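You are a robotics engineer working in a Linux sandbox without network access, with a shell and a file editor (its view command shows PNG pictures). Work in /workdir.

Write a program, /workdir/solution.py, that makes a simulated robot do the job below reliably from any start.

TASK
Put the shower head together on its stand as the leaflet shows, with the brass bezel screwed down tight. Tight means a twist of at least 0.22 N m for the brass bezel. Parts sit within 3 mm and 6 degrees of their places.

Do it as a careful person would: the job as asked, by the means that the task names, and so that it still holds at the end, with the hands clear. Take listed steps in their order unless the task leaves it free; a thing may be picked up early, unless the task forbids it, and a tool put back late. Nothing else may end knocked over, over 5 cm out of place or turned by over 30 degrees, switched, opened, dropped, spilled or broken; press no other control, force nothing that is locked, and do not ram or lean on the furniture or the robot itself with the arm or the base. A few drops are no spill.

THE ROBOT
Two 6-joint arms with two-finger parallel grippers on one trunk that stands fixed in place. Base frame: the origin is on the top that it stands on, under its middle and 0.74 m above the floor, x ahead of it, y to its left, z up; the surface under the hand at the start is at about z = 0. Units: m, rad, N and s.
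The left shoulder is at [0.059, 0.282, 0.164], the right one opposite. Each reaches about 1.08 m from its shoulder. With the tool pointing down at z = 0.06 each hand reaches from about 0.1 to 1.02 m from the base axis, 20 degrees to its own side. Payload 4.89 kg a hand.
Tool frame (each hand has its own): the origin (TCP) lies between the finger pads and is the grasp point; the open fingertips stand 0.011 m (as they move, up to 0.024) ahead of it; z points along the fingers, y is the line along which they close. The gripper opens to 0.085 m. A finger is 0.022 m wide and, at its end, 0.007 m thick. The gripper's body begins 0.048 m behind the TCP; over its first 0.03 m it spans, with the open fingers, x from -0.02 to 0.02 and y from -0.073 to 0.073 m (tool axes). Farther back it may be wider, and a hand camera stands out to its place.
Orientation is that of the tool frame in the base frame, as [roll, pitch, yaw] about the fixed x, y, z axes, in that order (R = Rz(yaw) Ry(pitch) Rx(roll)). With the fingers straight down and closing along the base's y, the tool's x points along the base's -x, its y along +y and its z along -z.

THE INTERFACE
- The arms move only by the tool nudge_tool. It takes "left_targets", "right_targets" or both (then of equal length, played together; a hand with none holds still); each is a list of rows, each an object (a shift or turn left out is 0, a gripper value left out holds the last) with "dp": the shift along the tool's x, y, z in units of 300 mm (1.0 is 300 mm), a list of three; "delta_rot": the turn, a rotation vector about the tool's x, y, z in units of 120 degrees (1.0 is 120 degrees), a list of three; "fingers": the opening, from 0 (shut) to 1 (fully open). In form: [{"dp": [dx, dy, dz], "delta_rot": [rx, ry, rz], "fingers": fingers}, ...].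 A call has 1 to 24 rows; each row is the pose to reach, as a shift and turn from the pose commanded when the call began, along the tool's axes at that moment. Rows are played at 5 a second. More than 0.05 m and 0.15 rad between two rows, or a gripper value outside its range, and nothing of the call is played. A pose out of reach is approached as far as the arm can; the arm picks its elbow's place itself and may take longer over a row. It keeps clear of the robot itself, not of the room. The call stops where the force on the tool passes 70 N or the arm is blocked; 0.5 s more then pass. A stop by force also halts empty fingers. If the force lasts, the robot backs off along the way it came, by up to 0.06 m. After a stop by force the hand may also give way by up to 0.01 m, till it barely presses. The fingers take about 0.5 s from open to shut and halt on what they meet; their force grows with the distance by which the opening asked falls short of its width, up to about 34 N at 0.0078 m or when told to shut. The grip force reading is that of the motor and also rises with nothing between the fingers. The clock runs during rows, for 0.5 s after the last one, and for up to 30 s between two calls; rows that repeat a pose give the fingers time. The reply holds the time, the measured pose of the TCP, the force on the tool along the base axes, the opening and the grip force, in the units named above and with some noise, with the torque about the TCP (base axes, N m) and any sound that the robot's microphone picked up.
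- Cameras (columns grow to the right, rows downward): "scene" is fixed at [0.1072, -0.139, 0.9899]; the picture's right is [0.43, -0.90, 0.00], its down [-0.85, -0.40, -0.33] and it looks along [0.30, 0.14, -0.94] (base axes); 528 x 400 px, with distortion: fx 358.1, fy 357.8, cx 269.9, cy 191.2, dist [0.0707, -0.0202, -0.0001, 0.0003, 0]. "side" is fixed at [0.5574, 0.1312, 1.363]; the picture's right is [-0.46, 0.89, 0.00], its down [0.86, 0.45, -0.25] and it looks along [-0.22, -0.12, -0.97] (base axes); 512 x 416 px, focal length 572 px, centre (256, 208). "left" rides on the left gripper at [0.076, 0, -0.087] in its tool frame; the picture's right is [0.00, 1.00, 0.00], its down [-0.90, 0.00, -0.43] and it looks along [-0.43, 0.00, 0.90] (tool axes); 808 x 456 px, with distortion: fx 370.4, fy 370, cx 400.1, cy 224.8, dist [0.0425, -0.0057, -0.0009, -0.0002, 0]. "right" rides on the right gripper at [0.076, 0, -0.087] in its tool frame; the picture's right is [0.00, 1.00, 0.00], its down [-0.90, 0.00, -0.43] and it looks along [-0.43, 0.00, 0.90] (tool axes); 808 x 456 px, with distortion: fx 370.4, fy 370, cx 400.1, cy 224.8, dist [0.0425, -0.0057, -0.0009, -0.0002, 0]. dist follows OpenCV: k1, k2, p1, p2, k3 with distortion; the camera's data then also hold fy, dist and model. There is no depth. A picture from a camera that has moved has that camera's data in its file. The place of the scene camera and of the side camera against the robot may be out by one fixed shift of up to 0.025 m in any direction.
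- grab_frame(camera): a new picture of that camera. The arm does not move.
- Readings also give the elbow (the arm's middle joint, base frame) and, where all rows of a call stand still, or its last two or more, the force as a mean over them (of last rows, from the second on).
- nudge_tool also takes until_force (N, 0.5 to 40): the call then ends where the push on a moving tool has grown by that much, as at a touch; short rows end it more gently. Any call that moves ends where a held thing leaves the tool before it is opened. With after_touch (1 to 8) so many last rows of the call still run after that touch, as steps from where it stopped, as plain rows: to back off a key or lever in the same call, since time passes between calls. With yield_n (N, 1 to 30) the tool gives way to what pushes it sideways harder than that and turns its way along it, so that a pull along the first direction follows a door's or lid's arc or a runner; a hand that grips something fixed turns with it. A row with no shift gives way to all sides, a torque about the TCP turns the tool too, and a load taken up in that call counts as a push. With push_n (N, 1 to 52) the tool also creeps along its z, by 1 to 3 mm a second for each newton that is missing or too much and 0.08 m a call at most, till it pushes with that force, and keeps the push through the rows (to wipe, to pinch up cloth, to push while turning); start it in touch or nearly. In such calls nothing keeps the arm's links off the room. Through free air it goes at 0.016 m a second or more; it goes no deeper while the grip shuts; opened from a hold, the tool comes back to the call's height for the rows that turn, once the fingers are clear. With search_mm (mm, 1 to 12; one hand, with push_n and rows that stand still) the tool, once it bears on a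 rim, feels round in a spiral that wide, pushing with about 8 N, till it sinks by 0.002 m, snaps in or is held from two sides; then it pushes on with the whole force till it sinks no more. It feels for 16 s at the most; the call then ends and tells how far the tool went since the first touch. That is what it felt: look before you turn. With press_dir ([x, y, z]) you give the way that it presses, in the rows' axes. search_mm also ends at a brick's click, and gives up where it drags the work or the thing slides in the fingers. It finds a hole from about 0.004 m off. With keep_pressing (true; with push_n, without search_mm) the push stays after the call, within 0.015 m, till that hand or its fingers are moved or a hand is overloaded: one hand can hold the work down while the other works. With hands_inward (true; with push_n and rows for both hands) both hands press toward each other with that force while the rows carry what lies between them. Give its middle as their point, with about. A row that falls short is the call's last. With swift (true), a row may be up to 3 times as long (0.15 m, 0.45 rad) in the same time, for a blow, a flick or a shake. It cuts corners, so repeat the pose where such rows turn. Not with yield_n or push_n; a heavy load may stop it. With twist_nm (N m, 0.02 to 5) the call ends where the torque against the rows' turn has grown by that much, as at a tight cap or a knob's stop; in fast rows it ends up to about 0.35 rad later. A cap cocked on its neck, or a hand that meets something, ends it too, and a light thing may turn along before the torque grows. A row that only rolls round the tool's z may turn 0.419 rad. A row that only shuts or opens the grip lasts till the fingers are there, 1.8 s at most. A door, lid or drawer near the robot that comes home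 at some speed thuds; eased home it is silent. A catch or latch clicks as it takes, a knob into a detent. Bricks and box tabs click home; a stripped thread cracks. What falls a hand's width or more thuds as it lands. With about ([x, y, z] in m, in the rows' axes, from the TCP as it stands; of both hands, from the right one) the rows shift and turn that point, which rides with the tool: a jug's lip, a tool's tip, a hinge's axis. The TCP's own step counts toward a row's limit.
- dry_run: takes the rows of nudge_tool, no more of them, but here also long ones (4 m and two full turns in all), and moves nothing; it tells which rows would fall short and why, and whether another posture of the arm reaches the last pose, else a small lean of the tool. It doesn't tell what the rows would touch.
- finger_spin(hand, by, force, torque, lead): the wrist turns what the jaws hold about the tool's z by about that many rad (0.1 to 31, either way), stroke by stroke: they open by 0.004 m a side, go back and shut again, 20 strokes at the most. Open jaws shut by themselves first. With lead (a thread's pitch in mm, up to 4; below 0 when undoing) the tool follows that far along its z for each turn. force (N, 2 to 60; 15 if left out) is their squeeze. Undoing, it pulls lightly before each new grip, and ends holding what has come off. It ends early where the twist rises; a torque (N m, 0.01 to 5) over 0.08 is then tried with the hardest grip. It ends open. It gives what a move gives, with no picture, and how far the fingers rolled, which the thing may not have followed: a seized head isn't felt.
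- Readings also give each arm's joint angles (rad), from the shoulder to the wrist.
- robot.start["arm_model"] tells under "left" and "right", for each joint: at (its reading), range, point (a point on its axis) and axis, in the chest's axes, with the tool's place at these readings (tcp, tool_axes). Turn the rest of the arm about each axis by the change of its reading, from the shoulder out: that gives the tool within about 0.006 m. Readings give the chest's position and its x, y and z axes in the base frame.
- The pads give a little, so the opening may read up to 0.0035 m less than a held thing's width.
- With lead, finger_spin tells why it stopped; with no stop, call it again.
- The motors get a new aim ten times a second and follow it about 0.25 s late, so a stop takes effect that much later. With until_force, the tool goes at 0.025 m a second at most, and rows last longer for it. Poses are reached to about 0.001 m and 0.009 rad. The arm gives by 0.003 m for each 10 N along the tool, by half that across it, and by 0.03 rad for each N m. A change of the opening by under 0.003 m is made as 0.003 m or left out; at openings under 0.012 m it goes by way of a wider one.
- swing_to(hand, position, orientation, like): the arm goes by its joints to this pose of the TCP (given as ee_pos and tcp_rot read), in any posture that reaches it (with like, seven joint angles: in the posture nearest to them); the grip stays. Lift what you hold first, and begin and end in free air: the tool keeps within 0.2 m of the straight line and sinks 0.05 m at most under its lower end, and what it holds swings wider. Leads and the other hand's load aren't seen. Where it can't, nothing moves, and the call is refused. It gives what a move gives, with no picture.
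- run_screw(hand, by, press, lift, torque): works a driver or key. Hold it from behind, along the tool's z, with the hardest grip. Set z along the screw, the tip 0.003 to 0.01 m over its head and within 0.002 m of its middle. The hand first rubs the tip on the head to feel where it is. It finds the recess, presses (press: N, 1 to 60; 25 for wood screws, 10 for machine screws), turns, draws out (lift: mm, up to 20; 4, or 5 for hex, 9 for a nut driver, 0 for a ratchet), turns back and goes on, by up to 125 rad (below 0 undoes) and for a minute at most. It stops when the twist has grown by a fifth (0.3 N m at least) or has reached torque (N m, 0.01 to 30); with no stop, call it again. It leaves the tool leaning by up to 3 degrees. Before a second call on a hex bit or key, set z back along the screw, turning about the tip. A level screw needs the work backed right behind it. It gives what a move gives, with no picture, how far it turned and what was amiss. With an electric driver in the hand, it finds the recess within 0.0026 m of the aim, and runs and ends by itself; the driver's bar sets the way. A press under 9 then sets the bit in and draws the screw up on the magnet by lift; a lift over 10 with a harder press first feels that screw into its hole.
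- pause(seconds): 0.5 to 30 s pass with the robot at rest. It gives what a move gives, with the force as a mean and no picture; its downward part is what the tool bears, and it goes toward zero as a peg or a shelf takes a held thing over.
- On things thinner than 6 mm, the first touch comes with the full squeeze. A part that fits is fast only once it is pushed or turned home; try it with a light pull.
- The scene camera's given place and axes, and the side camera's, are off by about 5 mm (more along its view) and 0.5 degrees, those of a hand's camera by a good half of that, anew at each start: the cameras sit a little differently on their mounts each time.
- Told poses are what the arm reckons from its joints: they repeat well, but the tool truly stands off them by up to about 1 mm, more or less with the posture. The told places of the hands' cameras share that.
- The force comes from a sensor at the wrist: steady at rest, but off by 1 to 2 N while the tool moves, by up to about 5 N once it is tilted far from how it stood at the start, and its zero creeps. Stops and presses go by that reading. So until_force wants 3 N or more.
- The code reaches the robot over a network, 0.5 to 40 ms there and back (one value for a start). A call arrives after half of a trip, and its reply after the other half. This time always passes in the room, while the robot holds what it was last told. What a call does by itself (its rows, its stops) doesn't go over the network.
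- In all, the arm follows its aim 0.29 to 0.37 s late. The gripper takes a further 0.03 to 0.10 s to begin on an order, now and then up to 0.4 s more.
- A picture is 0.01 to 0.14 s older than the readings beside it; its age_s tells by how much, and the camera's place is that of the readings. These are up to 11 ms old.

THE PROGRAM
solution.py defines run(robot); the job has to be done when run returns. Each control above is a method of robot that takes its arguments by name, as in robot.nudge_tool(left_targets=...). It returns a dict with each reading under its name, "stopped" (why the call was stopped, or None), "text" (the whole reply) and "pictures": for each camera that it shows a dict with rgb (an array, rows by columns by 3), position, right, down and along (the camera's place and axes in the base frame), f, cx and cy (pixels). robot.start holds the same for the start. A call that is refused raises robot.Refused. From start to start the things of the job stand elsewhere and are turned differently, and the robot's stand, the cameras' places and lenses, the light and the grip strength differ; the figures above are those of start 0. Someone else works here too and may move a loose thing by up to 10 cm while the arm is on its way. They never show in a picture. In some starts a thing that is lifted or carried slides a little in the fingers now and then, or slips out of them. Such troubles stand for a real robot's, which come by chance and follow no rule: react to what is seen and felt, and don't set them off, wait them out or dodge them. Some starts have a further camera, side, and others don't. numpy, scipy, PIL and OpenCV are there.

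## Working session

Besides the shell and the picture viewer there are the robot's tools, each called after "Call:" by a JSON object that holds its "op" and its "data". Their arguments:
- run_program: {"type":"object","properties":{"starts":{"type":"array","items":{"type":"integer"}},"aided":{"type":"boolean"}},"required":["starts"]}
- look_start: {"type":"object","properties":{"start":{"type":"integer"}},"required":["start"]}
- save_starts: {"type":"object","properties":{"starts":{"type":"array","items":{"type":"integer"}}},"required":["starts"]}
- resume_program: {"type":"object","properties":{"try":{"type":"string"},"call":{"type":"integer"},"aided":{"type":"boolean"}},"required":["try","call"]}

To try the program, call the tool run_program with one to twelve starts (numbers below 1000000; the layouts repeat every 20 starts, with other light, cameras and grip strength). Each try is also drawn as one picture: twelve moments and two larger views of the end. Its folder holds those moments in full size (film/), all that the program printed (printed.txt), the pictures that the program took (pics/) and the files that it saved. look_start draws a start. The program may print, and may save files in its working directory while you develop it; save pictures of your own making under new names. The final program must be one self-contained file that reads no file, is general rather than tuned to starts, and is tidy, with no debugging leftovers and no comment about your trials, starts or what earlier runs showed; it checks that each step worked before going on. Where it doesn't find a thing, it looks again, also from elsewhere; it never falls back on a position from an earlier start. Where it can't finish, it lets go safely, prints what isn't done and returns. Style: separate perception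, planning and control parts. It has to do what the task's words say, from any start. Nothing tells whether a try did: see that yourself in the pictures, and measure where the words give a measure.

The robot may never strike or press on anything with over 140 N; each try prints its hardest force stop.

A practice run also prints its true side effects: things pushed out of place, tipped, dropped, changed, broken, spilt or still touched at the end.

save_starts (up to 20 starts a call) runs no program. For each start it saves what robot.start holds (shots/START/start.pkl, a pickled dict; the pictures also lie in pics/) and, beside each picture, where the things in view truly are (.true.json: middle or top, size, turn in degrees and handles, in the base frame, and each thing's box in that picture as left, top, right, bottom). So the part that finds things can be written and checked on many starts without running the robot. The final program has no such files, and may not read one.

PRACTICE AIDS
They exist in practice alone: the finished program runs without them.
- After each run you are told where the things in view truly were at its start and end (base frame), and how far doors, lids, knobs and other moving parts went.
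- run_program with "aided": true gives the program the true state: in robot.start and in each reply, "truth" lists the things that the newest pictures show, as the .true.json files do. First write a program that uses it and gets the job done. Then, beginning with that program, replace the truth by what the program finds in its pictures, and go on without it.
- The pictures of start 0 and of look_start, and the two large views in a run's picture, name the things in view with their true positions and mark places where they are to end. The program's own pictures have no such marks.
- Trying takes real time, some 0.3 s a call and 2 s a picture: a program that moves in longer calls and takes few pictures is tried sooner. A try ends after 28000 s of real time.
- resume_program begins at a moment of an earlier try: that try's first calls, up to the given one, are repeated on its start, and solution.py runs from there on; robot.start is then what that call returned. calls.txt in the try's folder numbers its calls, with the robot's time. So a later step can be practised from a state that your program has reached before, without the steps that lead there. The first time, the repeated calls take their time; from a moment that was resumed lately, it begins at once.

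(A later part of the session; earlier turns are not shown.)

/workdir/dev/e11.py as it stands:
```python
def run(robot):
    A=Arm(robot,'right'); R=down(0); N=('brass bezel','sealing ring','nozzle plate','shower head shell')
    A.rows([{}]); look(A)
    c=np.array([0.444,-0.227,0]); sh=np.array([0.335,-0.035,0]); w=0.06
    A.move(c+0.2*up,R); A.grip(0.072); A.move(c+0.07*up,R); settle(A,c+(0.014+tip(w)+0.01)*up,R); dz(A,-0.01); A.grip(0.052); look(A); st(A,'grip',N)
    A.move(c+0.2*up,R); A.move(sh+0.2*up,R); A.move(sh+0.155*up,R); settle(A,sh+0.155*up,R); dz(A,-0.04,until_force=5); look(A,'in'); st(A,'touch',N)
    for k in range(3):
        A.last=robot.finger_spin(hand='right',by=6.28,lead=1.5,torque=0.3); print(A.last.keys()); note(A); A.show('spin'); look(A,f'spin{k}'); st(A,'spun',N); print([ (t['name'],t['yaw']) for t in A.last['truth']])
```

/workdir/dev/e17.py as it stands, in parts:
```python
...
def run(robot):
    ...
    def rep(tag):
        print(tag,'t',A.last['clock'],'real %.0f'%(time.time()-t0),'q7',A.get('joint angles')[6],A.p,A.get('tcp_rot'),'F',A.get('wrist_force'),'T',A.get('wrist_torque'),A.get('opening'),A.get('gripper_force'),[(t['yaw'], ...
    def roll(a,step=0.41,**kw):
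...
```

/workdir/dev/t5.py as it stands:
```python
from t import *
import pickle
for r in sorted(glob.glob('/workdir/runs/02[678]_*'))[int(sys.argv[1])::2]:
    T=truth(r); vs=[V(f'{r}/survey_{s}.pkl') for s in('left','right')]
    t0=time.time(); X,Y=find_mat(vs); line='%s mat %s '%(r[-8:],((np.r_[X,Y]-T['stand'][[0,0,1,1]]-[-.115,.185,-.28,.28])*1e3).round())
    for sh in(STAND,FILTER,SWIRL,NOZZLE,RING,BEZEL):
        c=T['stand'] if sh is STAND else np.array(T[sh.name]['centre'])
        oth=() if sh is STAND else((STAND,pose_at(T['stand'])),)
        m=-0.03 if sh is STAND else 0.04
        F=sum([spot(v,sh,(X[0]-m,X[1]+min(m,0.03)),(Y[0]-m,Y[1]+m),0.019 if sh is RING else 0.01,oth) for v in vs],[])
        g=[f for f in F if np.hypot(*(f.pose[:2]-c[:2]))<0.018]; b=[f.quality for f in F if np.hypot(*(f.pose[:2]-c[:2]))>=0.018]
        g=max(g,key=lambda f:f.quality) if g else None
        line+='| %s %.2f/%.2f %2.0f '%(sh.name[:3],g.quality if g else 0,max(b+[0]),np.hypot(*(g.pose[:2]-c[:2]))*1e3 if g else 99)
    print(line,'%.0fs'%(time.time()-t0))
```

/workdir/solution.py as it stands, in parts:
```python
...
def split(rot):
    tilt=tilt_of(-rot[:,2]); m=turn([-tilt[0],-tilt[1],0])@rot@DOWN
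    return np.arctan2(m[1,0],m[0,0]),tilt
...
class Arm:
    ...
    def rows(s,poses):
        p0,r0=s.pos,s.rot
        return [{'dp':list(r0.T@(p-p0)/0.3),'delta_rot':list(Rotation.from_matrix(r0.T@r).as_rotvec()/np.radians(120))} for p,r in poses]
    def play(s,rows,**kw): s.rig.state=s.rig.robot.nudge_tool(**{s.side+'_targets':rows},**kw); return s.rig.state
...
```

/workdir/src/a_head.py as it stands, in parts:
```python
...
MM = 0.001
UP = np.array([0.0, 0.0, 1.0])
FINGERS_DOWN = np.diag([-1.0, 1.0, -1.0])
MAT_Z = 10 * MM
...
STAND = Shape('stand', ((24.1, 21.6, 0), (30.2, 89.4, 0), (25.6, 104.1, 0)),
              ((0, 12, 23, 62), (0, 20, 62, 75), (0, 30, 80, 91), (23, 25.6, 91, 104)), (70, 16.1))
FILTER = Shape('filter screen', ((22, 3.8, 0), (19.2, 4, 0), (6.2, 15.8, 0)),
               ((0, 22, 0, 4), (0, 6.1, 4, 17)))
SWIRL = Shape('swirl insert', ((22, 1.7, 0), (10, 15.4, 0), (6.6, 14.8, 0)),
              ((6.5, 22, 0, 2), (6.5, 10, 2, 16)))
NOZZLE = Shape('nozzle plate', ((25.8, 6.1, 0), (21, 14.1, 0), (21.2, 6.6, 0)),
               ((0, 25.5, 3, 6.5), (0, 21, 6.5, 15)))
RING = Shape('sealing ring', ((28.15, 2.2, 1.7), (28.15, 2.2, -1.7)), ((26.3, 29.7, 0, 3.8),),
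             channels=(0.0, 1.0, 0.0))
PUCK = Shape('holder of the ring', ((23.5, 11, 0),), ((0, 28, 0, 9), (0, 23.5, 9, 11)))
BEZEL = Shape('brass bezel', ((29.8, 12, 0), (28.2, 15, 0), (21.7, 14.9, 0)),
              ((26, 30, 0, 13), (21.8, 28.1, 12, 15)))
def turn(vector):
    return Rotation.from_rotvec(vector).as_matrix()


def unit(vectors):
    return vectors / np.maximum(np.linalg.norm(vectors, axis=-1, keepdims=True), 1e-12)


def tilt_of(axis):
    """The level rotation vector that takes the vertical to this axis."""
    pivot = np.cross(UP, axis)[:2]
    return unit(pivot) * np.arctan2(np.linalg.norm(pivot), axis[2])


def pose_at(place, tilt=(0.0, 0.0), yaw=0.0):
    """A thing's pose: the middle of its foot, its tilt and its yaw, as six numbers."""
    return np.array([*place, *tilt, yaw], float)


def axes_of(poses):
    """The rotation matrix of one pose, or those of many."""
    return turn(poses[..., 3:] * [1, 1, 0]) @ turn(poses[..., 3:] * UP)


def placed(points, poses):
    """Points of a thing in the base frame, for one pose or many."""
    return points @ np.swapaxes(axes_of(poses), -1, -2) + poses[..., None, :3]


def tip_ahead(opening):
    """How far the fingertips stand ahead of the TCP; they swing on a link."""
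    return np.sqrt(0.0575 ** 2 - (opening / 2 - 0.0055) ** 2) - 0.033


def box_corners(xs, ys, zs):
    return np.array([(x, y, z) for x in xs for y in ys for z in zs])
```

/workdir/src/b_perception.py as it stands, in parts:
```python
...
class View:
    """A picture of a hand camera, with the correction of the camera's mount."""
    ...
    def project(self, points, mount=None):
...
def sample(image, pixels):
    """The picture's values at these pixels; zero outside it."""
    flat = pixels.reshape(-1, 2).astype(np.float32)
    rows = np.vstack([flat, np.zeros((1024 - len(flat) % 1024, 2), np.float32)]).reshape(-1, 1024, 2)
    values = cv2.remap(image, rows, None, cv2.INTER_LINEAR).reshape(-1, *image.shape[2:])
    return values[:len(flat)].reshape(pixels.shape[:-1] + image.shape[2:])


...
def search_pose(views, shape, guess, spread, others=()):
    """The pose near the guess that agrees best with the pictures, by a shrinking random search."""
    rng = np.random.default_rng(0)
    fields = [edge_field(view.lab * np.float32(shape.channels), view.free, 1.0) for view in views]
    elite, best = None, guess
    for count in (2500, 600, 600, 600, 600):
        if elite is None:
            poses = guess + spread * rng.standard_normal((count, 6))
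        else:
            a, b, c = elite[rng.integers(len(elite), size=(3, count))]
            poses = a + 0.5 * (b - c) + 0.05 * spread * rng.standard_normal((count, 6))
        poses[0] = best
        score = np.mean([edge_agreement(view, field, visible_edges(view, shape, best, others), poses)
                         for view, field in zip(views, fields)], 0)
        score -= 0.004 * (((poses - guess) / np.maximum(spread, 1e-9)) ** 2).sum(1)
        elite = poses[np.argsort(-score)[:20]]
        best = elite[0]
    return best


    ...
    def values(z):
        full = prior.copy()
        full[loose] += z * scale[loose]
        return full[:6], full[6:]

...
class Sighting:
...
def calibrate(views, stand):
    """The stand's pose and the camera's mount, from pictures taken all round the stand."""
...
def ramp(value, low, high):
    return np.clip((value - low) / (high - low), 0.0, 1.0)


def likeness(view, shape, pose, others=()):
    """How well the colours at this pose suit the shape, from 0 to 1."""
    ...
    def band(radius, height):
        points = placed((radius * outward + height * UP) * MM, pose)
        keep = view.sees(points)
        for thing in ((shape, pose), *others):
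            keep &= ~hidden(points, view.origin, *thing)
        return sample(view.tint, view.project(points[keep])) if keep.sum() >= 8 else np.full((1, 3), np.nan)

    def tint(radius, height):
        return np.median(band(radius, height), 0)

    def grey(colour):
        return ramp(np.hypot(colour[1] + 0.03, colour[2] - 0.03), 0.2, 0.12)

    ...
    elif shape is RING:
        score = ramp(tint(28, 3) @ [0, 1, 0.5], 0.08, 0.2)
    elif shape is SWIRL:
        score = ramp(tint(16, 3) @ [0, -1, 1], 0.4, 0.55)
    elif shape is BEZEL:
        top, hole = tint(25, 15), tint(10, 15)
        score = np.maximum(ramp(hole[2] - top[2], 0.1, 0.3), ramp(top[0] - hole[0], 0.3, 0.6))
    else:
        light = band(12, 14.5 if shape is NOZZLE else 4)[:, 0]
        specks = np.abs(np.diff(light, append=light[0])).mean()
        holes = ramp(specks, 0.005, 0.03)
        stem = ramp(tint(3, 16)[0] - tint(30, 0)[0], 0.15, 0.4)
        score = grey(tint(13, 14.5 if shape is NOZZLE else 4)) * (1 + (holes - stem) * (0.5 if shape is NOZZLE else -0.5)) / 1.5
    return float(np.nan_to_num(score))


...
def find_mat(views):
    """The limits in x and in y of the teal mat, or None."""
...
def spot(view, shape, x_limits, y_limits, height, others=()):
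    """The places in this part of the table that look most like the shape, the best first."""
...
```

View /tmp/m.png

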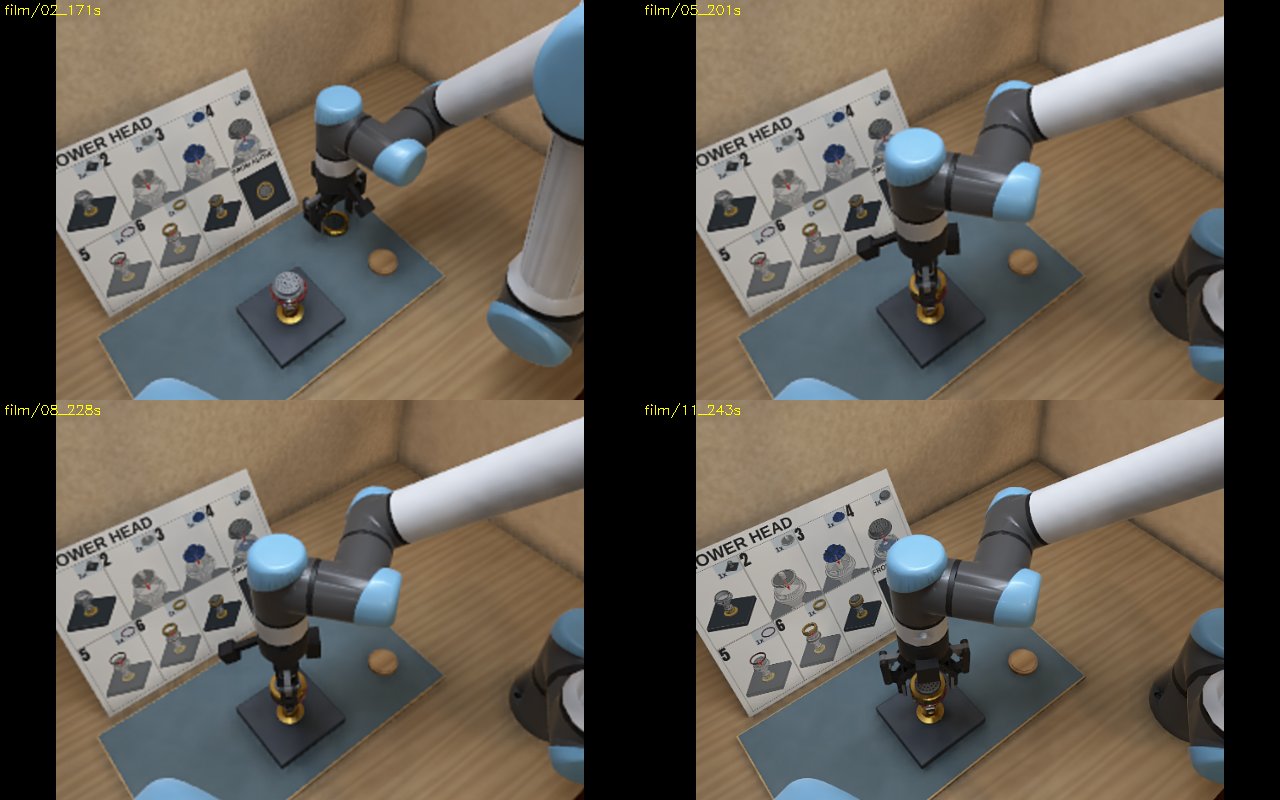

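```bash
cd /workdir; python3 - <<'E'
p='src/b_perception.py'; s=open(p).read()
old=s[s.index("    else:\n        light = band("):s.index("    return float(np.nan_to_num(score))")]
new='''    elif shape is NOZZLE:
        score = ramp(max(ripple(11, 15, 12), ripple(16.5, 15, 18)), 0.005, 0.04) * grey(tint(13, 15))
    else:
        score = ramp(tint(3, 16)[0] - tint(30, 0)[0], -0.1, 0.3) * grey(tint(13, 4))
'''
s=s.replace(old,new)
s=s.replace('''    def grey(colour):''','''    def ripple(radius, height, count):
        light = sample(view.tint, view.project(placed((radius * outward + height * UP) * MM, pose)))[:, 0]
        spectrum = np.abs(np.fft.rfft(light)) * 2 / len(light)
        return spectrum[count] - spectrum[[count - 3, count - 2, count + 2, count + 3]].mean()

    def grey(colour):''')
open(p,'w').write(s)
p='src/a_head.py'; s=open(p).read()
s=s.replace("((0, 12, 23, 62), (0, 20, 62, 75), (0, 30, 80, 91), (23, 25.6, 91, 104)), (70, 16.1))","((0, 12, 23, 62), (0, 20, 62, 75), (22.4, 30, 80, 91), (23, 25.6, 91, 104)), (70, 16.1))")
open(p,'w').write(s)
E
cat > src/c_planning.py <<'E'
# ======================================================================================
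# Planning
# ======================================================================================

FULLY_OPEN = 0.085
TRAVEL_Z = 0.18          # the TCP passes over everything on the mat at this height
LOOK_BACK = 0.048        # the last look at a part is taken from this far above its grip
RING_LEAN = np.radians(38)
RING_OPENING = 11 * MM
PLATE_TOP, HEAD_TOP = 0.028, 0.127


@dataclass(frozen=True)
class Part:
    shape: Shape
    width: float          # the opening of a good grip
    grip_height: float    # of the fingertips above the part's foot
    seat_z: float         # of the foot, when the part has been put on
    store_z: float = MAT_Z


PARTS = (Part(FILTER, 0.0121, 7 * MM, 0.0960),
         Part(SWIRL, 0.0201, 9.5 * MM, 0.0997),
         Part(NOZZLE, 0.0420, 7.5 * MM, 0.1110),
         Part(RING, 0.0045, 0.0, 0.1020, store_z=0.019),
         Part(BEZEL, 0.0590, 5.5 * MM, 0.1120))


def attitude(yaw=0.0, tilt=(0.0, 0.0)):
    return axes_of(pose_at((0, 0, 0), tilt, yaw)) @ FINGERS_DOWN


def yaw_and_tilt(axes):
    tilt = tilt_of(-axes[:, 2])
    level = turn([*-tilt, 0]) @ axes @ FINGERS_DOWN
    return np.arctan2(level[1, 0], level[0, 0]), tilt


def between(start, end, step, turn_step=0.14):
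    """Tool poses on the straight way from start to end; the yaw never passes the wrist's stop."""
    (yaw0, tilt0), (yaw1, tilt1) = yaw_and_tilt(start[1]), yaw_and_tilt(end[1])
    shift, swing = end[0] - start[0], abs(yaw1 - yaw0) + np.linalg.norm(tilt1 - tilt0)
    count = max(1, int(np.ceil(max(np.linalg.norm(shift) / step, swing / turn_step))))
    return [(start[0] + k * shift, attitude(yaw0 + k * (yaw1 - yaw0), tilt0 + k * (tilt1 - tilt0)))
            for k in np.arange(1, count + 1) / count]


def raised(tool, by):
    return tool[0] + by * UP, tool[1]


def at_travel_height(tool):
    return raised(tool, max(TRAVEL_Z - tool[0][2], 0.0))


@dataclass(frozen=True)
class Hold:
    """How a part sits in a hand: its foot and its axis in the tool frame."""
    foot: np.ndarray
    axis: np.ndarray

    @classmethod
    def of(cls, pose, tool):
        tcp, axes = tool
        return cls((pose[:3] - tcp) @ axes, axes_of(pose)[:, 2] @ axes)

    def pose(self, tool):
        """Where the part is when the tool stands so."""
        tcp, axes = tool
        return pose_at(tcp + axes @ self.foot, tilt_of(axes @ self.axis))

    def tool(self, pose, yaw):
        """Where the tool has to stand for the part to have this pose."""
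        axes = attitude(yaw, pose[3:5]) @ turn([*tilt_of(-self.axis), 0]).T
        return pose[:3] - axes @ self.foot, axes


def wall_hold(side, lean, radius, height, opening=RING_OPENING):
    """A grip across the ring's wall, the inner pad's edge at this radius and height of the ring."""
    up = np.array([0, -side * np.sin(lean), -np.cos(lean)])
    out = np.array([0, side * np.cos(lean), -np.sin(lean)])
    edge = np.array([0, -side * opening / 2, tip_ahead(opening)])
    return Hold(edge - radius * out - height * up, up)


def on_holder(ring):
    return ring[2] > 0.016 and np.linalg.norm(ring[3:5]) < 0.07 and ring[2] < 0.023


def holds_for(part, pose):
    """The ways to take the part. On its holder the ring can only be taken with a leaning hand."""
    if part.shape is not RING:
        return [Hold((tip_ahead(part.width) + part.grip_height) * UP, -UP)]
    if on_holder(pose):
        return [wall_hold(side, RING_LEAN, 22.5 * MM, 2 * MM) for side in (1, -1)]
    return [wall_hold(side, 0.0, 22.5 * MM, 0.0) for side in (1, -1)]


def approach_opening(part):
    return RING_OPENING if part.shape is RING else part.width + 0.012


def hand_hull(opening):
    """Points on the surface of the fingers, the gripper and its camera, in the tool frame."""
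    inner, tip = opening / 2, tip_ahead(opening)
    boxes = [((-0.011, 0.011), (inner, inner + 0.007), (tip, tip - 0.02)),
             ((-0.014, 0.014), (inner, inner + 0.018), (tip - 0.02, tip - 0.035)),
             ((-0.02, 0.02), (0, min(inner + 0.036, 0.073)), (tip - 0.035, -0.048)),
             ((-0.02, 0.02), (0, 0.073), (-0.048, -0.078)),
             ((-0.06, 0.045), (0, 0.045), (-0.078, -0.2)),
             ((0.045, 0.1), (0, 0.04), (-0.072, -0.115))]
    half = np.vstack([box_corners(*(np.linspace(a, b, 2 + int(abs(b - a) / 0.011)) for a, b in box))
                      for box in boxes])
    return np.vstack([half, half * [1, -1, 1]])


@dataclass
class Layout:
    """What is known of the table: the mat's limits, the stand and the loose things."""
    x_limits: tuple
    y_limits: tuple
    stand: np.ndarray
    loose: dict

    def clearance(self, tool, opening, target=None):
        """The least distance from the hand to the stand, the leaflet and the other things."""
        points = tool[0] + hand_hull(opening) @ tool[1].T
        x, z = points[:, 0], points[:, 2]

        def beside(distance, top):
            return np.maximum(distance, z - top).min()

        local = (points - self.stand[:3]) @ axes_of(self.stand)
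        gaps = [beside(np.abs(local[:, :2]).max(1) - 0.07, PLATE_TOP),
                beside(np.hypot(local[:, 0], local[:, 1]) - 0.031, HEAD_TOP),
                beside(0.94 * (self.x_limits[1] + 0.02 + 0.36 * z - x), 0.27)]
        gaps += [beside(np.linalg.norm(points[:, :2] - pose[:2], axis=1) - shape.radius, pose[2] + shape.height)
                 for shape, pose in self.loose.items() if shape is not target]
        return min(gaps)

    def sides_for(self, place):
        """The hands, the one on this place's side of the stand first."""
        return ('left', 'right') if place[1] > self.stand[1] / 2 else ('right', 'left')


def ranked_grasps(layout, part, pose):
    """The (hold, yaw) pairs that keep the hand off everything, the roomiest and plainest first."""
    options = []
    for hold in holds_for(part, pose):
        for yaw in np.radians(np.arange(-135, 136, 15)):
            grip = hold.tool(pose, yaw)
            room = min(layout.clearance(grip, approach_opening(part), part.shape),
                       layout.clearance(raised(grip, LOOK_BACK), FULLY_OPEN, part.shape))
            if room > 0:
                options.append((min(room, 0.012) - 0.001 * abs(yaw), hold, yaw))
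    return [(hold, yaw) for _, hold, yaw in sorted(options, key=lambda option: -option[0])]


def carry_way(hold, pose, yaw, stand, place_yaw):
    """The tool's poses from above the part, by its grip, to its place on the stand."""
    grip = hold.tool(pose, yaw)
    put = hold.tool(pose_at((*stand[:2], 0.105)), place_yaw)
    return [at_travel_height(grip), grip, at_travel_height(grip), at_travel_height(put), put]


def parking_pose(side):
    """Out of the other hand's way, with the whole mat in its camera's view."""
    return np.array([0.275, 0.33 if side == 'left' else -0.33, 0.52]), attitude(tilt=(0, 0.11))


def lookouts(layout):
    """Further places from which to look for a thing, which between them see round the stand."""
    x, y = np.mean(layout.x_limits), np.mean(layout.y_limits)
    return [(np.array([x + dx, y + dy, 0.3]), attitude())
            for dy in (0.13, -0.13, 0.36, -0.36) for dx in (-0.08, 0.04)]


E
cat > src/d_control.py <<'E'
# ======================================================================================
# Control
# ======================================================================================

class Setback(Exception):
    """A step did not work out and may be tried again."""


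class Hand:
    """One arm with its gripper and its camera."""

    def __init__(self, robot, side):
        self.robot, self.side = robot, side
        self.readings = dict(robot.start)
        self.mount = np.zeros(6)
        self.stand = None         # the stand's pose as this arm reckons it

    def read(self, name):
        return np.array(self.readings[f'{self.side}_{name}'])

    @property
    def tool(self):
        return self.read('ee_pos'), Rotation.from_euler('xyz', self.read('tcp_rot')).as_matrix()

    @property
    def opening(self):
        return float(self.read('opening'))

    @property
    def roll_room(self):
        """How far the wrist can still roll, forward and back."""
        return self.readings[f"{self.side} joints allow a turn about the tool's z of"]

    def look(self):
        picture = self.robot.grab_frame(camera=self.side)['pictures'][self.side]
        return View(picture, *self.tool, self.opening, self.mount)

    def rows_to(self, poses):
        tcp, axes = self.tool
        return [{'dp': ((place - tcp) @ axes / 0.3).tolist(),
                 'delta_rot': (Rotation.from_matrix(axes.T @ turned).as_rotvec() / np.radians(120)).tolist()}
                for place, turned in poses]

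    def can_follow(self, poses):
        path = [step for start, end in zip([self.tool, *poses], poses) for step in between(start, end, 1.0, 1.5)]
        try:
            reply = self.robot.dry_run(**{f'{self.side}_targets': self.rows_to(path)})
        except self.robot.Refused:
            return False
        return not reply.get(f'{self.side} hand would fall short')

    def play(self, rows, **options):
        """Play the rows; tells why they were stopped, or None."""
        try:
            self.readings.update(self.robot.nudge_tool(**{f'{self.side}_targets': rows}, **options))
        except self.robot.Refused as refusal:
            raise Setback(f'the {self.side} arm refused a move: {refusal}') from refusal
        return self.readings['stopped']

    def feel(self, tool, force=None, step=0.004, **options):
        """Go straight toward this pose; tells why the hand stopped before it, or None."""
        if force:
            options['until_force'] = force
        for _ in range(6):
            path = between(self.tool, tool, step)
            stopped = self.play(self.rows_to(path[:24]), **options)
            if stopped or len(path) <= 24:
                break
        return stopped

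    def move(self, tool, step=0.046, force=None):
        stopped = self.feel(tool, force, step)
        if stopped or np.linalg.norm(self.tool[0] - tool[0]) > 0.006:
            raise Setback(f'the {self.side} hand did not get through: {stopped or "out of reach"}')

    def shift(self, by, force=None, step=0.002):
        """Shift by this vector; with a force, tells whether something was touched on the way."""
        tcp, axes = self.tool
        return self.feel((tcp + by, axes), force, step) is not None

    def settle(self, tool):
        """Correct the small error that a move leaves."""
        for _ in range(8):
            tcp, axes = self.tool
            twist = Rotation.from_matrix(axes @ tool[1].T).as_rotvec()
            if np.linalg.norm((tcp - tool[0]) * [1, 1, 0.4]) < 0.28 * MM and np.linalg.norm(twist[:2]) < 0.008:
                break
            self.move(tool)

    def rise(self):
        if self.tool[0][2] < TRAVEL_Z - 0.01:
            self.move(at_travel_height(self.tool))

    def travel(self, tool):
        """Go to this pose, over the top of everything unless it is close by."""
        tcp, axes = self.tool
        if np.linalg.norm((tcp - tool[0])[:2]) > 0.015 or np.abs(axes - tool[1]).max() > 0.15:
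            self.rise()
            if tool[0][2] < TRAVEL_Z - 0.03:
                self.move(at_travel_height(tool))
        self.move(tool)

    def park(self):
        if np.linalg.norm(self.tool[0] - parking_pose(self.side)[0]) > 0.01:
            self.travel(parking_pose(self.side))

    def grip(self, opening):
        return self.play([{'fingers': float(np.clip(opening / FULLY_OPEN, 0, 1))}])

    def roll(self, angle, step=0.41, **options):
        """Roll about the tool's z; tells how far the wrist went."""
        before = self.read('joint angles')[6]
        count = int(np.clip(np.ceil(abs(angle) / step), 1, 24))
        angle = np.clip(angle, -count * step, count * step)
        self.play([{'delta_rot': [0, 0, float(angle * k / count / np.radians(120))]} for k in range(1, count + 1)],
                  **options)
        return self.read('joint angles')[6] - before


LOOSE_SPREAD = (0.004, 0.004, 0.004, 0.13, 0.13, 0)
HELD_SPREAD = (0.002, 0.002, 0.002, 0.05, 0.05, 0)
SEATED_SPREAD = (0.001, 0.001, 0.003, 0.08, 0.08, 0)
THREAD_PITCH, THREAD_TURNS = 2 * MM, 3.0
GOAL_TWIST = 0.36


class Job:
    """The steps of the leaflet, each with its check."""

    def __init__(self, robot):
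        self.hands = {side: Hand(robot, side) for side in ('left', 'right')}
        self.layout = None

    # ---- finding things

    def overview(self):
        for hand in self.hands.values():
            hand.park()
        return [hand.look() for hand in self.hands.values()]

    def further_views(self):
        for tool in lookouts(self.layout):
            hand = self.hands[self.layout.sides_for(tool[0])[0]]
            self.make_room_for(hand)
            if hand.can_follow([tool]):
                hand.travel(tool)
                yield hand.look()

    def make_room_for(self, hand):
        for other in self.hands.values():
            if other is not hand:
                other.park()

    def begin(self):
        """Lift the hands over the leaflet, find the mat and the stand, and check both cameras on it."""
        for hand in self.hands.values():
            hand.move(raised(hand.tool, max(0.42 - hand.tool[0][2], 0)))
        views = self.overview()
        limits = find_mat(views)
        if limits is None:
            raise Setback('the mat is not in view')
        found = [s for view in views for s in spot(view, STAND, *limits, MAT_Z)[:1]]
        stand = max(found, key=lambda sighting: sighting.quality).pose
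        self.layout = Layout(*limits, stand, {})
        for hand in self.hands.values():
            self.make_room_for(hand)
            views = []
            for yaw in np.radians((-80, 0, 80)):
                hand.travel((np.array([*stand[:2], 0.165]), attitude(yaw)))
                views.append(hand.look())
            stand, hand.mount = calibrate(views, stand)
            self.layout.stand = hand.stand = stand

    def search(self, part, wanted):
        """The rough pose of the part; the places of the other wanted parts are noted on the way."""
        views = self.overview()
        self.layout.loose = find_parts(views, wanted, self.layout)
        if part.shape not in self.layout.loose:
            for view in self.further_views():
                self.layout.loose.update(find_parts([view], wanted, self.layout))
                if part.shape in self.layout.loose:
                    break
            else:
                raise Setback('it is nowhere to be seen')
        return self.layout.loose[part.shape]

    # ---- taking a part

    def choose_grasp(self, part, pose):
        grasps = ranked_grasps(self.layout, part, pose)
        for side in self.layout.sides_for(pose):
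            hand = self.hands[side]
            self.make_room_for(hand)
            up = [at_travel_height(hand.tool)]
            for hold, yaw in grasps:
                if not hand.can_follow(up + carry_way(hold, pose, yaw, hand.stand, yaw)[:3]):
                    continue
                for place_yaw in sorted({yaw, 0.0, 0.8, -0.8, 1.6, -1.6}, key=lambda other: abs(other - yaw)):
                    if hand.can_follow(up + carry_way(hold, pose, yaw, hand.stand, place_yaw)):
                        return hand, hold, yaw, place_yaw
        raise Setback('no hand can get at it')

    def take(self, part, pose):
        """Look at the part from close by until it stays put, and grip it."""
        for _ in range(4):
            hand, hold, yaw, place_yaw = self.choose_grasp(part, pose)
            hand.travel(raised(hold.tool(pose, yaw), LOOK_BACK))
            view, stand = hand.look(), [(STAND, hand.stand)]
            seen = measure([view], part.shape, pose, LOOSE_SPREAD, stand)
            if seen.quality * likeness(view, part.shape, seen.pose, stand) < 0.5:
                raise Setback('it is no longer where it was seen')
            change, pose = seen.pose - pose, seen.pose
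            if np.linalg.norm(change[:3]) < 0.006 and np.linalg.norm(change[3:5]) < 0.09:
                break
        if np.linalg.norm(pose[3:5]) < 0.04:
            pose[3:5] = 0
        hand.grip(approach_opening(part))
        if part.shape is RING:
            pose = self.pinch_ring(hand, hold, yaw, pose, view)
        else:
            hand.move(raised(hold.tool(pose, yaw), 0.022))
            hand.move(hold.tool(pose, yaw), step=0.004, force=6)
            hand.grip(part.width - 0.008)
        self.check_grip(hand, part)
        return hand, Hold.of(pose, hand.tool), place_yaw

    def pinch_ring(self, hand, hold, yaw, ring, view):
        """Feel the inner finger into the groove between the holder's boss and the ring, and pinch."""
        side = -np.sign(hold.axis[1])
        holder = measure([view], PUCK, pose_at(ring[:3] - 0.009 * UP), (0.0015, 0.0015, 0.0002, 0, 0, 0))
        hold = wall_hold(side, RING_LEAN, 22.5 * MM, 11 * MM, hand.opening)
        tool = hold.tool(holder.pose, yaw)
        across, along = side * tool[1][:, 1], tool[1][:, 2]
        out = unit(across * [1, 1, 0])
        hand.move(raised(tool, 4 * MM), step=0.02)
        hand.settle(raised(tool, 4 * MM))
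        if not hand.shift(-7 * MM * UP, force=3, step=0.5 * MM):
            raise Setback('the finger did not meet the holder')
        hand.shift(2.5 * MM * out + 0.3 * MM * UP, step=MM)
        hand.shift(3 * MM * along, force=3, step=0.3 * MM)
        hand.shift(-(hand.opening - 4.3 * MM) / 2 * across, step=MM)
        hand.grip(0)
        return pose_at(ring[:3] + 1.5 * MM * out)

    @staticmethod
    def check_grip(hand, part):
        if abs(hand.opening - part.width) > 0.003:
            raise Setback(f'the fingers stand at {hand.opening / MM:.1f} mm, so they do not hold it')

    # ---- putting a part on

    def carry(self, hand, part, hold, yaw):
        """Bring the part over the stand; tells how it sits in the hand there."""
        hand.move(raised(hand.tool, 0.008), step=0.003)
        hand.move(at_travel_height(hand.tool), step=0.03)
        hand.move(hold.tool(pose_at((*hand.stand[:2], 0.15)), yaw), step=0.03)
        self.check_grip(hand, part)
        seen = measure([hand.look()], part.shape, hold.pose(hand.tool), HELD_SPREAD)
        if seen.quality < 0.35:
            raise Setback('it is not to be seen in the hand')
        return Hold.of(seen.pose, hand.tool)

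    def lower(self, hand, part, hold, yaw):
        """Lower the part on the stand's axis until it rests; tells the height of its foot."""
        entry_z = 0.133 if part.shape in (RING, BEZEL) else 0.122
        above = hold.tool(pose_at((*hand.stand[:2], entry_z)), yaw)
        hand.move(above, step=0.01)
        hand.settle(above)
        hand.look()
        hand.shift((part.seat_z - entry_z - 0.004) * UP, force=3 if part.shape is RING else 4,
                   step=0.001 if part.shape is RING else 0.002)
        return hold.pose(hand.tool)[2]

    def let_go(self, hand, part):
        hand.shift(MM * UP)
        hand.grip(0.013 if part.shape is RING else part.width + 0.006)

    def inspect(self, hand, part, z):
        """The part's pose on the stand."""
        hand.shift(0.035 * UP, step=0.01)
        hand.grip(FULLY_OPEN)
        hand.travel((np.array([*hand.stand[:2], 0.175]), attitude(yaw_and_tilt(hand.tool[1])[0])))
        others = [(STAND, hand.stand)] + [(NOZZLE, pose_at((*hand.stand[:2], 0.111)))] * (part.shape is RING)
        return measure([hand.look()], part.shape, pose_at((*hand.stand[:2], z)), SEATED_SPREAD, others)

    def screw_down(self, hand):
        """Turn the bezel home stroke by stroke: quickly while it runs free, slowly at the end."""
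        start = np.array([*hand.stand[:2], 0.112 + 0.0055 + tip_ahead(0.059)])
        turned = 0.0

        def regrip():
            hand.grip(0.069)
            hand.roll(hand.roll_room[1] + 0.2)
            hand.settle((start - THREAD_PITCH * turned / (2 * np.pi) * UP, attitude(yaw_and_tilt(hand.tool[1])[0])))
            hand.look()
            hand.grip(0.055)

        regrip()
        free = 2 * np.pi * THREAD_TURNS - 0.6
        while turned < free - 0.05:
            turned += hand.roll(min(hand.roll_room[0] - 0.1, free - turned), push_n=4, twist_nm=0.3)
            if hand.readings['stopped']:
                break
            if hand.roll_room[0] < 1.2:
                regrip()
        while not hand.readings['stopped'] and turned < free + 2 * np.pi:
            if hand.roll_room[0] < 0.9:
                regrip()
            turned += hand.roll(0.7, step=0.03, twist_nm=0.22)
        for _ in range(8):
            twist = hand.read('wrist_torque')[2]
            if twist > GOAL_TWIST:
                break
            turned += hand.roll(np.radians(1.0))
        print(f'bezel: {turned / (2 * np.pi):.2f} turns, {twist:.2f} N m')
        hand.grip(0.07)

    def put_on(self, part, wanted):
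        hand, hold, yaw = self.take(part, self.search(part, wanted))
        hold = self.carry(hand, part, hold, yaw)
        z = self.lower(hand, part, hold, yaw)
        print(f'{part.shape.name}: foot at {z:.4f}')
        self.let_go(hand, part)
        if part.shape is BEZEL:
            self.screw_down(hand)
        seen = self.inspect(hand, part, 0.106 if part.shape is BEZEL else part.seat_z)
        print('   seen', seen)

    def recover(self):
        for hand in self.hands.values():
            if hand.opening < FULLY_OPEN - 0.003:
                hand.grip(hand.opening + 0.008)
                hand.rise()
                hand.grip(FULLY_OPEN)


def run(robot):
    job = Job(robot)
    job.begin()
    for index, part in enumerate(PARTS):
        for attempt in range(3):
            try:
                job.put_on(part, PARTS[index:])
                break
            except Setback as setback:
                print(f'{part.shape.name}: {setback}')
                job.recover()
        else:
            break
    for hand in job.hands.values():
        hand.park()
E
cat >> src/b_perception.py <<'E'
def find_parts(views, parts, layout):
    """The rough poses of those parts that the pictures show, by shape; no two share a place."""
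    x_limits = (0.08, layout.x_limits[1] + 0.03)
    y_limits = (layout.y_limits[0] - 0.15, layout.y_limits[1] + 0.15)
    stand = [(STAND, layout.stand)]
    sightings = [(sighting, part.shape) for part in parts for view in views
                 for sighting in spot(view, part.shape, x_limits, y_limits, part.store_z, stand)[:4]]
    found = {}
    for sighting, shape in sorted(sightings, key=lambda entry: -entry[0].quality):
        taken = any(np.linalg.norm(sighting.pose[:2] - pose[:2]) < 0.03 for pose in (layout.stand, *found.values()))
        if sighting.quality > (0.3 if shape is NOZZLE else 0.5) and shape not in found and not taken:
            found[shape] = sighting.pose
    return found


E
cat > dev/shim.py <<'E'


# ---- development shim
import pickle as _pk, sys as _sys, time as _time
np.set_printoptions(precision=4, suppress=True, linewidth=220)
_N = [0]; _T0 = _time.time(); _LAST = {}
def _caller(n=2):
    f = _sys._getframe(n); names = []
    while f and len(names) < 3:
        if not f.f_code.co_name.startswith(('<', '_')): names.append(f.f_code.co_name)
        f = f.f_back
    return names
def _look(self):
    reply = self.robot.grab_frame(camera=self.side); picture = reply['pictures'][self.side]; _N[0] += 1
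    d = dict(picture); rgb = d.pop('rgb'); name = 'v%03d_%s' % (_N[0], _caller()[0]); _LAST['truth'] = reply.get('truth')
    d.update(tcp=self.tool[0], R=self.tool[1], truth=reply.get('truth'), opening=self.opening, side=self.side, mount=self.mount, stand=self.stand, png=cv2.imencode('.png', rgb[..., ::-1])[1])
    _pk.dump(d, open(name + '.pkl', 'wb')); _LAST['name'] = name
    print('  look', name, self.side, 't=%.0f real=%.0f' % (self.readings['clock'], _time.time() - _T0))
    return View(picture, *self.tool, self.opening, self.mount)
Hand.look = _look
_measure = measure
def measure(views, shape, guess, spread, others=()):
    s = _measure(views, shape, guess, spread, others)
    if _caller()[0] != 'calibrate':
        t = [(t['centre'], t['foot_top_z'], t['tilt']) for t in _LAST.get('truth') or [] if t['name'] == shape.name]
        print('  measure', _caller()[0], shape.name, 'q=%.2f' % s.quality, s.pose[:3], 'tilt', np.degrees(s.pose[3:5]).round(1), 'vs guess', ((s.pose - guess)[:3] * 1e3).round(1), 'truth', t)
        _pk.dump(dict(view=_LAST['name'], shape=shape.name, guess=guess, pose=s.pose, q=s.quality, caller=_caller()[0]), open('m_%s_%s.pkl' % (_LAST['name'], shape.name[:3]), 'wb'))
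    return s
_play = Hand.play
def _logged(self, rows, **options):
    stopped = _play(self, rows, **options); r = self.readings
    notes = [l[:110] for l in r['text'].split('\n') if l and not l.startswith(('left_', 'right_', 'chest', 'clock')) and 'joints allow' not in l]
    print('    %.1f %s %s n=%d %s p=%s yaw=%.0f F=%s Tz=%.2f w=%.1f %s' % (r['clock'], self.side[0], '<'.join(_caller()), len(rows), options or '', (self.tool[0] * 1e3).round(1), np.degrees(yaw_and_tilt(self.tool[1])[0]), self.read('wrist_force'), self.read('wrist_torque')[2], self.opening * 1e3, notes or ''))
    return stopped
Hand.play = _logged
E
cat > dev/build.sh <<'E'
#!/bin/bash
cd /workdir; cat src/[a-d]_*.py > solution.py
for x in "$@"; do cat dev/$x.py >> solution.py; done
python3 -c "import ast;ast.parse(open('solution.py').read())" && wc -l solution.py
E
chmod +x dev/build.sh; dev/build.sh shim; cd dev; export OMP_NUM_THREADS=1; python3 t5.py 0 > /tmp/o0 & python3 t5.py 1 > /tmp/o1; wait; cat /tmp/o0 /tmp/o1 | cut -d'|' -f3,5 | paste - - - 
```

```text
973 solution.py
 fil 0.00/0.40 99 | noz 0.15/0.00  7 	 fil 0.80/0.52  2 | noz 0.37/0.00  6 	 fil 0.77/0.32  4 | noz 0.07/0.00  7 
 fil 0.78/0.53  3 | noz 0.29/0.00  4 	 fil 0.82/0.52  3 | noz 0.69/0.00  3 	 fil 0.78/0.42  3 | noz 0.65/0.00  4 
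 fil 0.79/0.43  4 | noz 0.59/0.00  4 	 fil 0.84/0.46  1 | noz 0.60/0.00  2 	 fil 0.82/0.52  6 | noz 0.00/0.08  7 
 fil 0.83/0.46 10 | noz 0.00/0.00  4 	 fil 0.86/0.37  3 | noz 0.32/0.00  4 	 fil 0.77/0.49  5 | noz 0.03/0.00  5 
 fil 0.73/0.49  2 | noz 0.31/0.01  8 	 fil 0.83/0.44  2 | noz 0.68/0.00  1 	 fil 0.87/0.51  1 | noz 0.67/0.01  2 
 fil 0.79/0.53 12 | noz 0.71/0.00 12 	 fil 0.84/0.44  6 | noz 0.69/0.00  8 	 fil 0.85/0.48  1 | noz 0.18/0.00  2 
 fil 0.81/0.50  4 | noz 0.64/0.00  3 	 fil 0.74/0.49  3 | noz 0.54/0.00  3 	 fil 0.80/0.49  6 | noz 0.40/0.00  8 
 fil 0.81/0.41  2 | noz 0.13/0.00  3 	 fil 0.81/0.53  1 | noz 0.49/0.00  3 	 fil 0.84/0.45  4 | noz 0.63/0.03  9 
```

```bash
cd /workdir; wc -l src/*; python3 - <<'E'
p='src/b_perception.py'; s=open(p).read()
old=s[s.index("    def ripple("):s.index("    def grey(")]
new='''    def ripple(radius, height, count):
        """How strongly the light goes up and down so many times round a circle, wherever it is centred."""
        centres = box_corners(np.arange(-4, 5), np.arange(-4, 5), (height,))[:, None]
        light = sample(view.tint, view.project(placed((radius * outward + centres) * MM, pose)))[..., 0]
        spectrum = np.abs(np.fft.rfft(light)) * 2 / len(angle)
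        return spectrum[:, count] - spectrum[:, [count - 3, count - 2, count + 2, count + 3]].mean(1)

'''
s=s.replace(old,new).replace("ramp(max(ripple(11, 15, 12), ripple(16.5, 15, 18)), 0.005, 0.04)","ramp(np.max(ripple(11, 15, 12) + ripple(16.5, 15, 18)), 0.015, 0.06)")
open(p,'w').write(s)
E
cd dev; sed -i 's/for sh in(STAND,FILTER,SWIRL,NOZZLE,RING,BEZEL)/for sh in(NOZZLE,)/' t5.py; export OMP_NUM_THREADS=1; python3 t5.py 0 > /tmp/o0 & python3 t5.py 1 > /tmp/o1; wait; cat /tmp/o0 /tmp/o1 | cut -d'|' -f2 | paste - - - -
```

```text
   95 src/a_head.py
  315 src/b_perception.py
  177 src/c_planning.py
  351 src/d_control.py
  938 total
 noz 0.68/0.03  2  0s	 noz 0.66/0.00  2  0s	 noz 0.51/0.00  7  0s	 noz 0.66/0.00  4  0s
 noz 0.71/0.00  5  0s	 noz 0.65/0.00  4  0s	 noz 0.60/0.00  2  0s	 noz 0.66/0.00  2  0s
 noz 0.67/0.02  6  0s	 noz 0.16/0.00  8  0s	 noz 0.62/0.00  4  0s	 noz 0.61/0.00  5  0s
 noz 0.62/0.08  8  0s	 noz 0.68/0.00  1  0s	 noz 0.67/0.07  2  0s	 noz 0.71/0.11 12  0s
 noz 0.69/0.00  8  0s	 noz 0.66/0.00  2  0s	 noz 0.64/0.00  3  0s	 noz 0.60/0.00  3  0s
 noz 0.62/0.00  8  0s	 noz 0.54/0.00  3  0s	 noz 0.64/0.00  1  0s	 noz 0.68/0.03  7  0s
```

```bash
cd /workdir; dev/build.sh shim
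```

```text
975 solution.py
```

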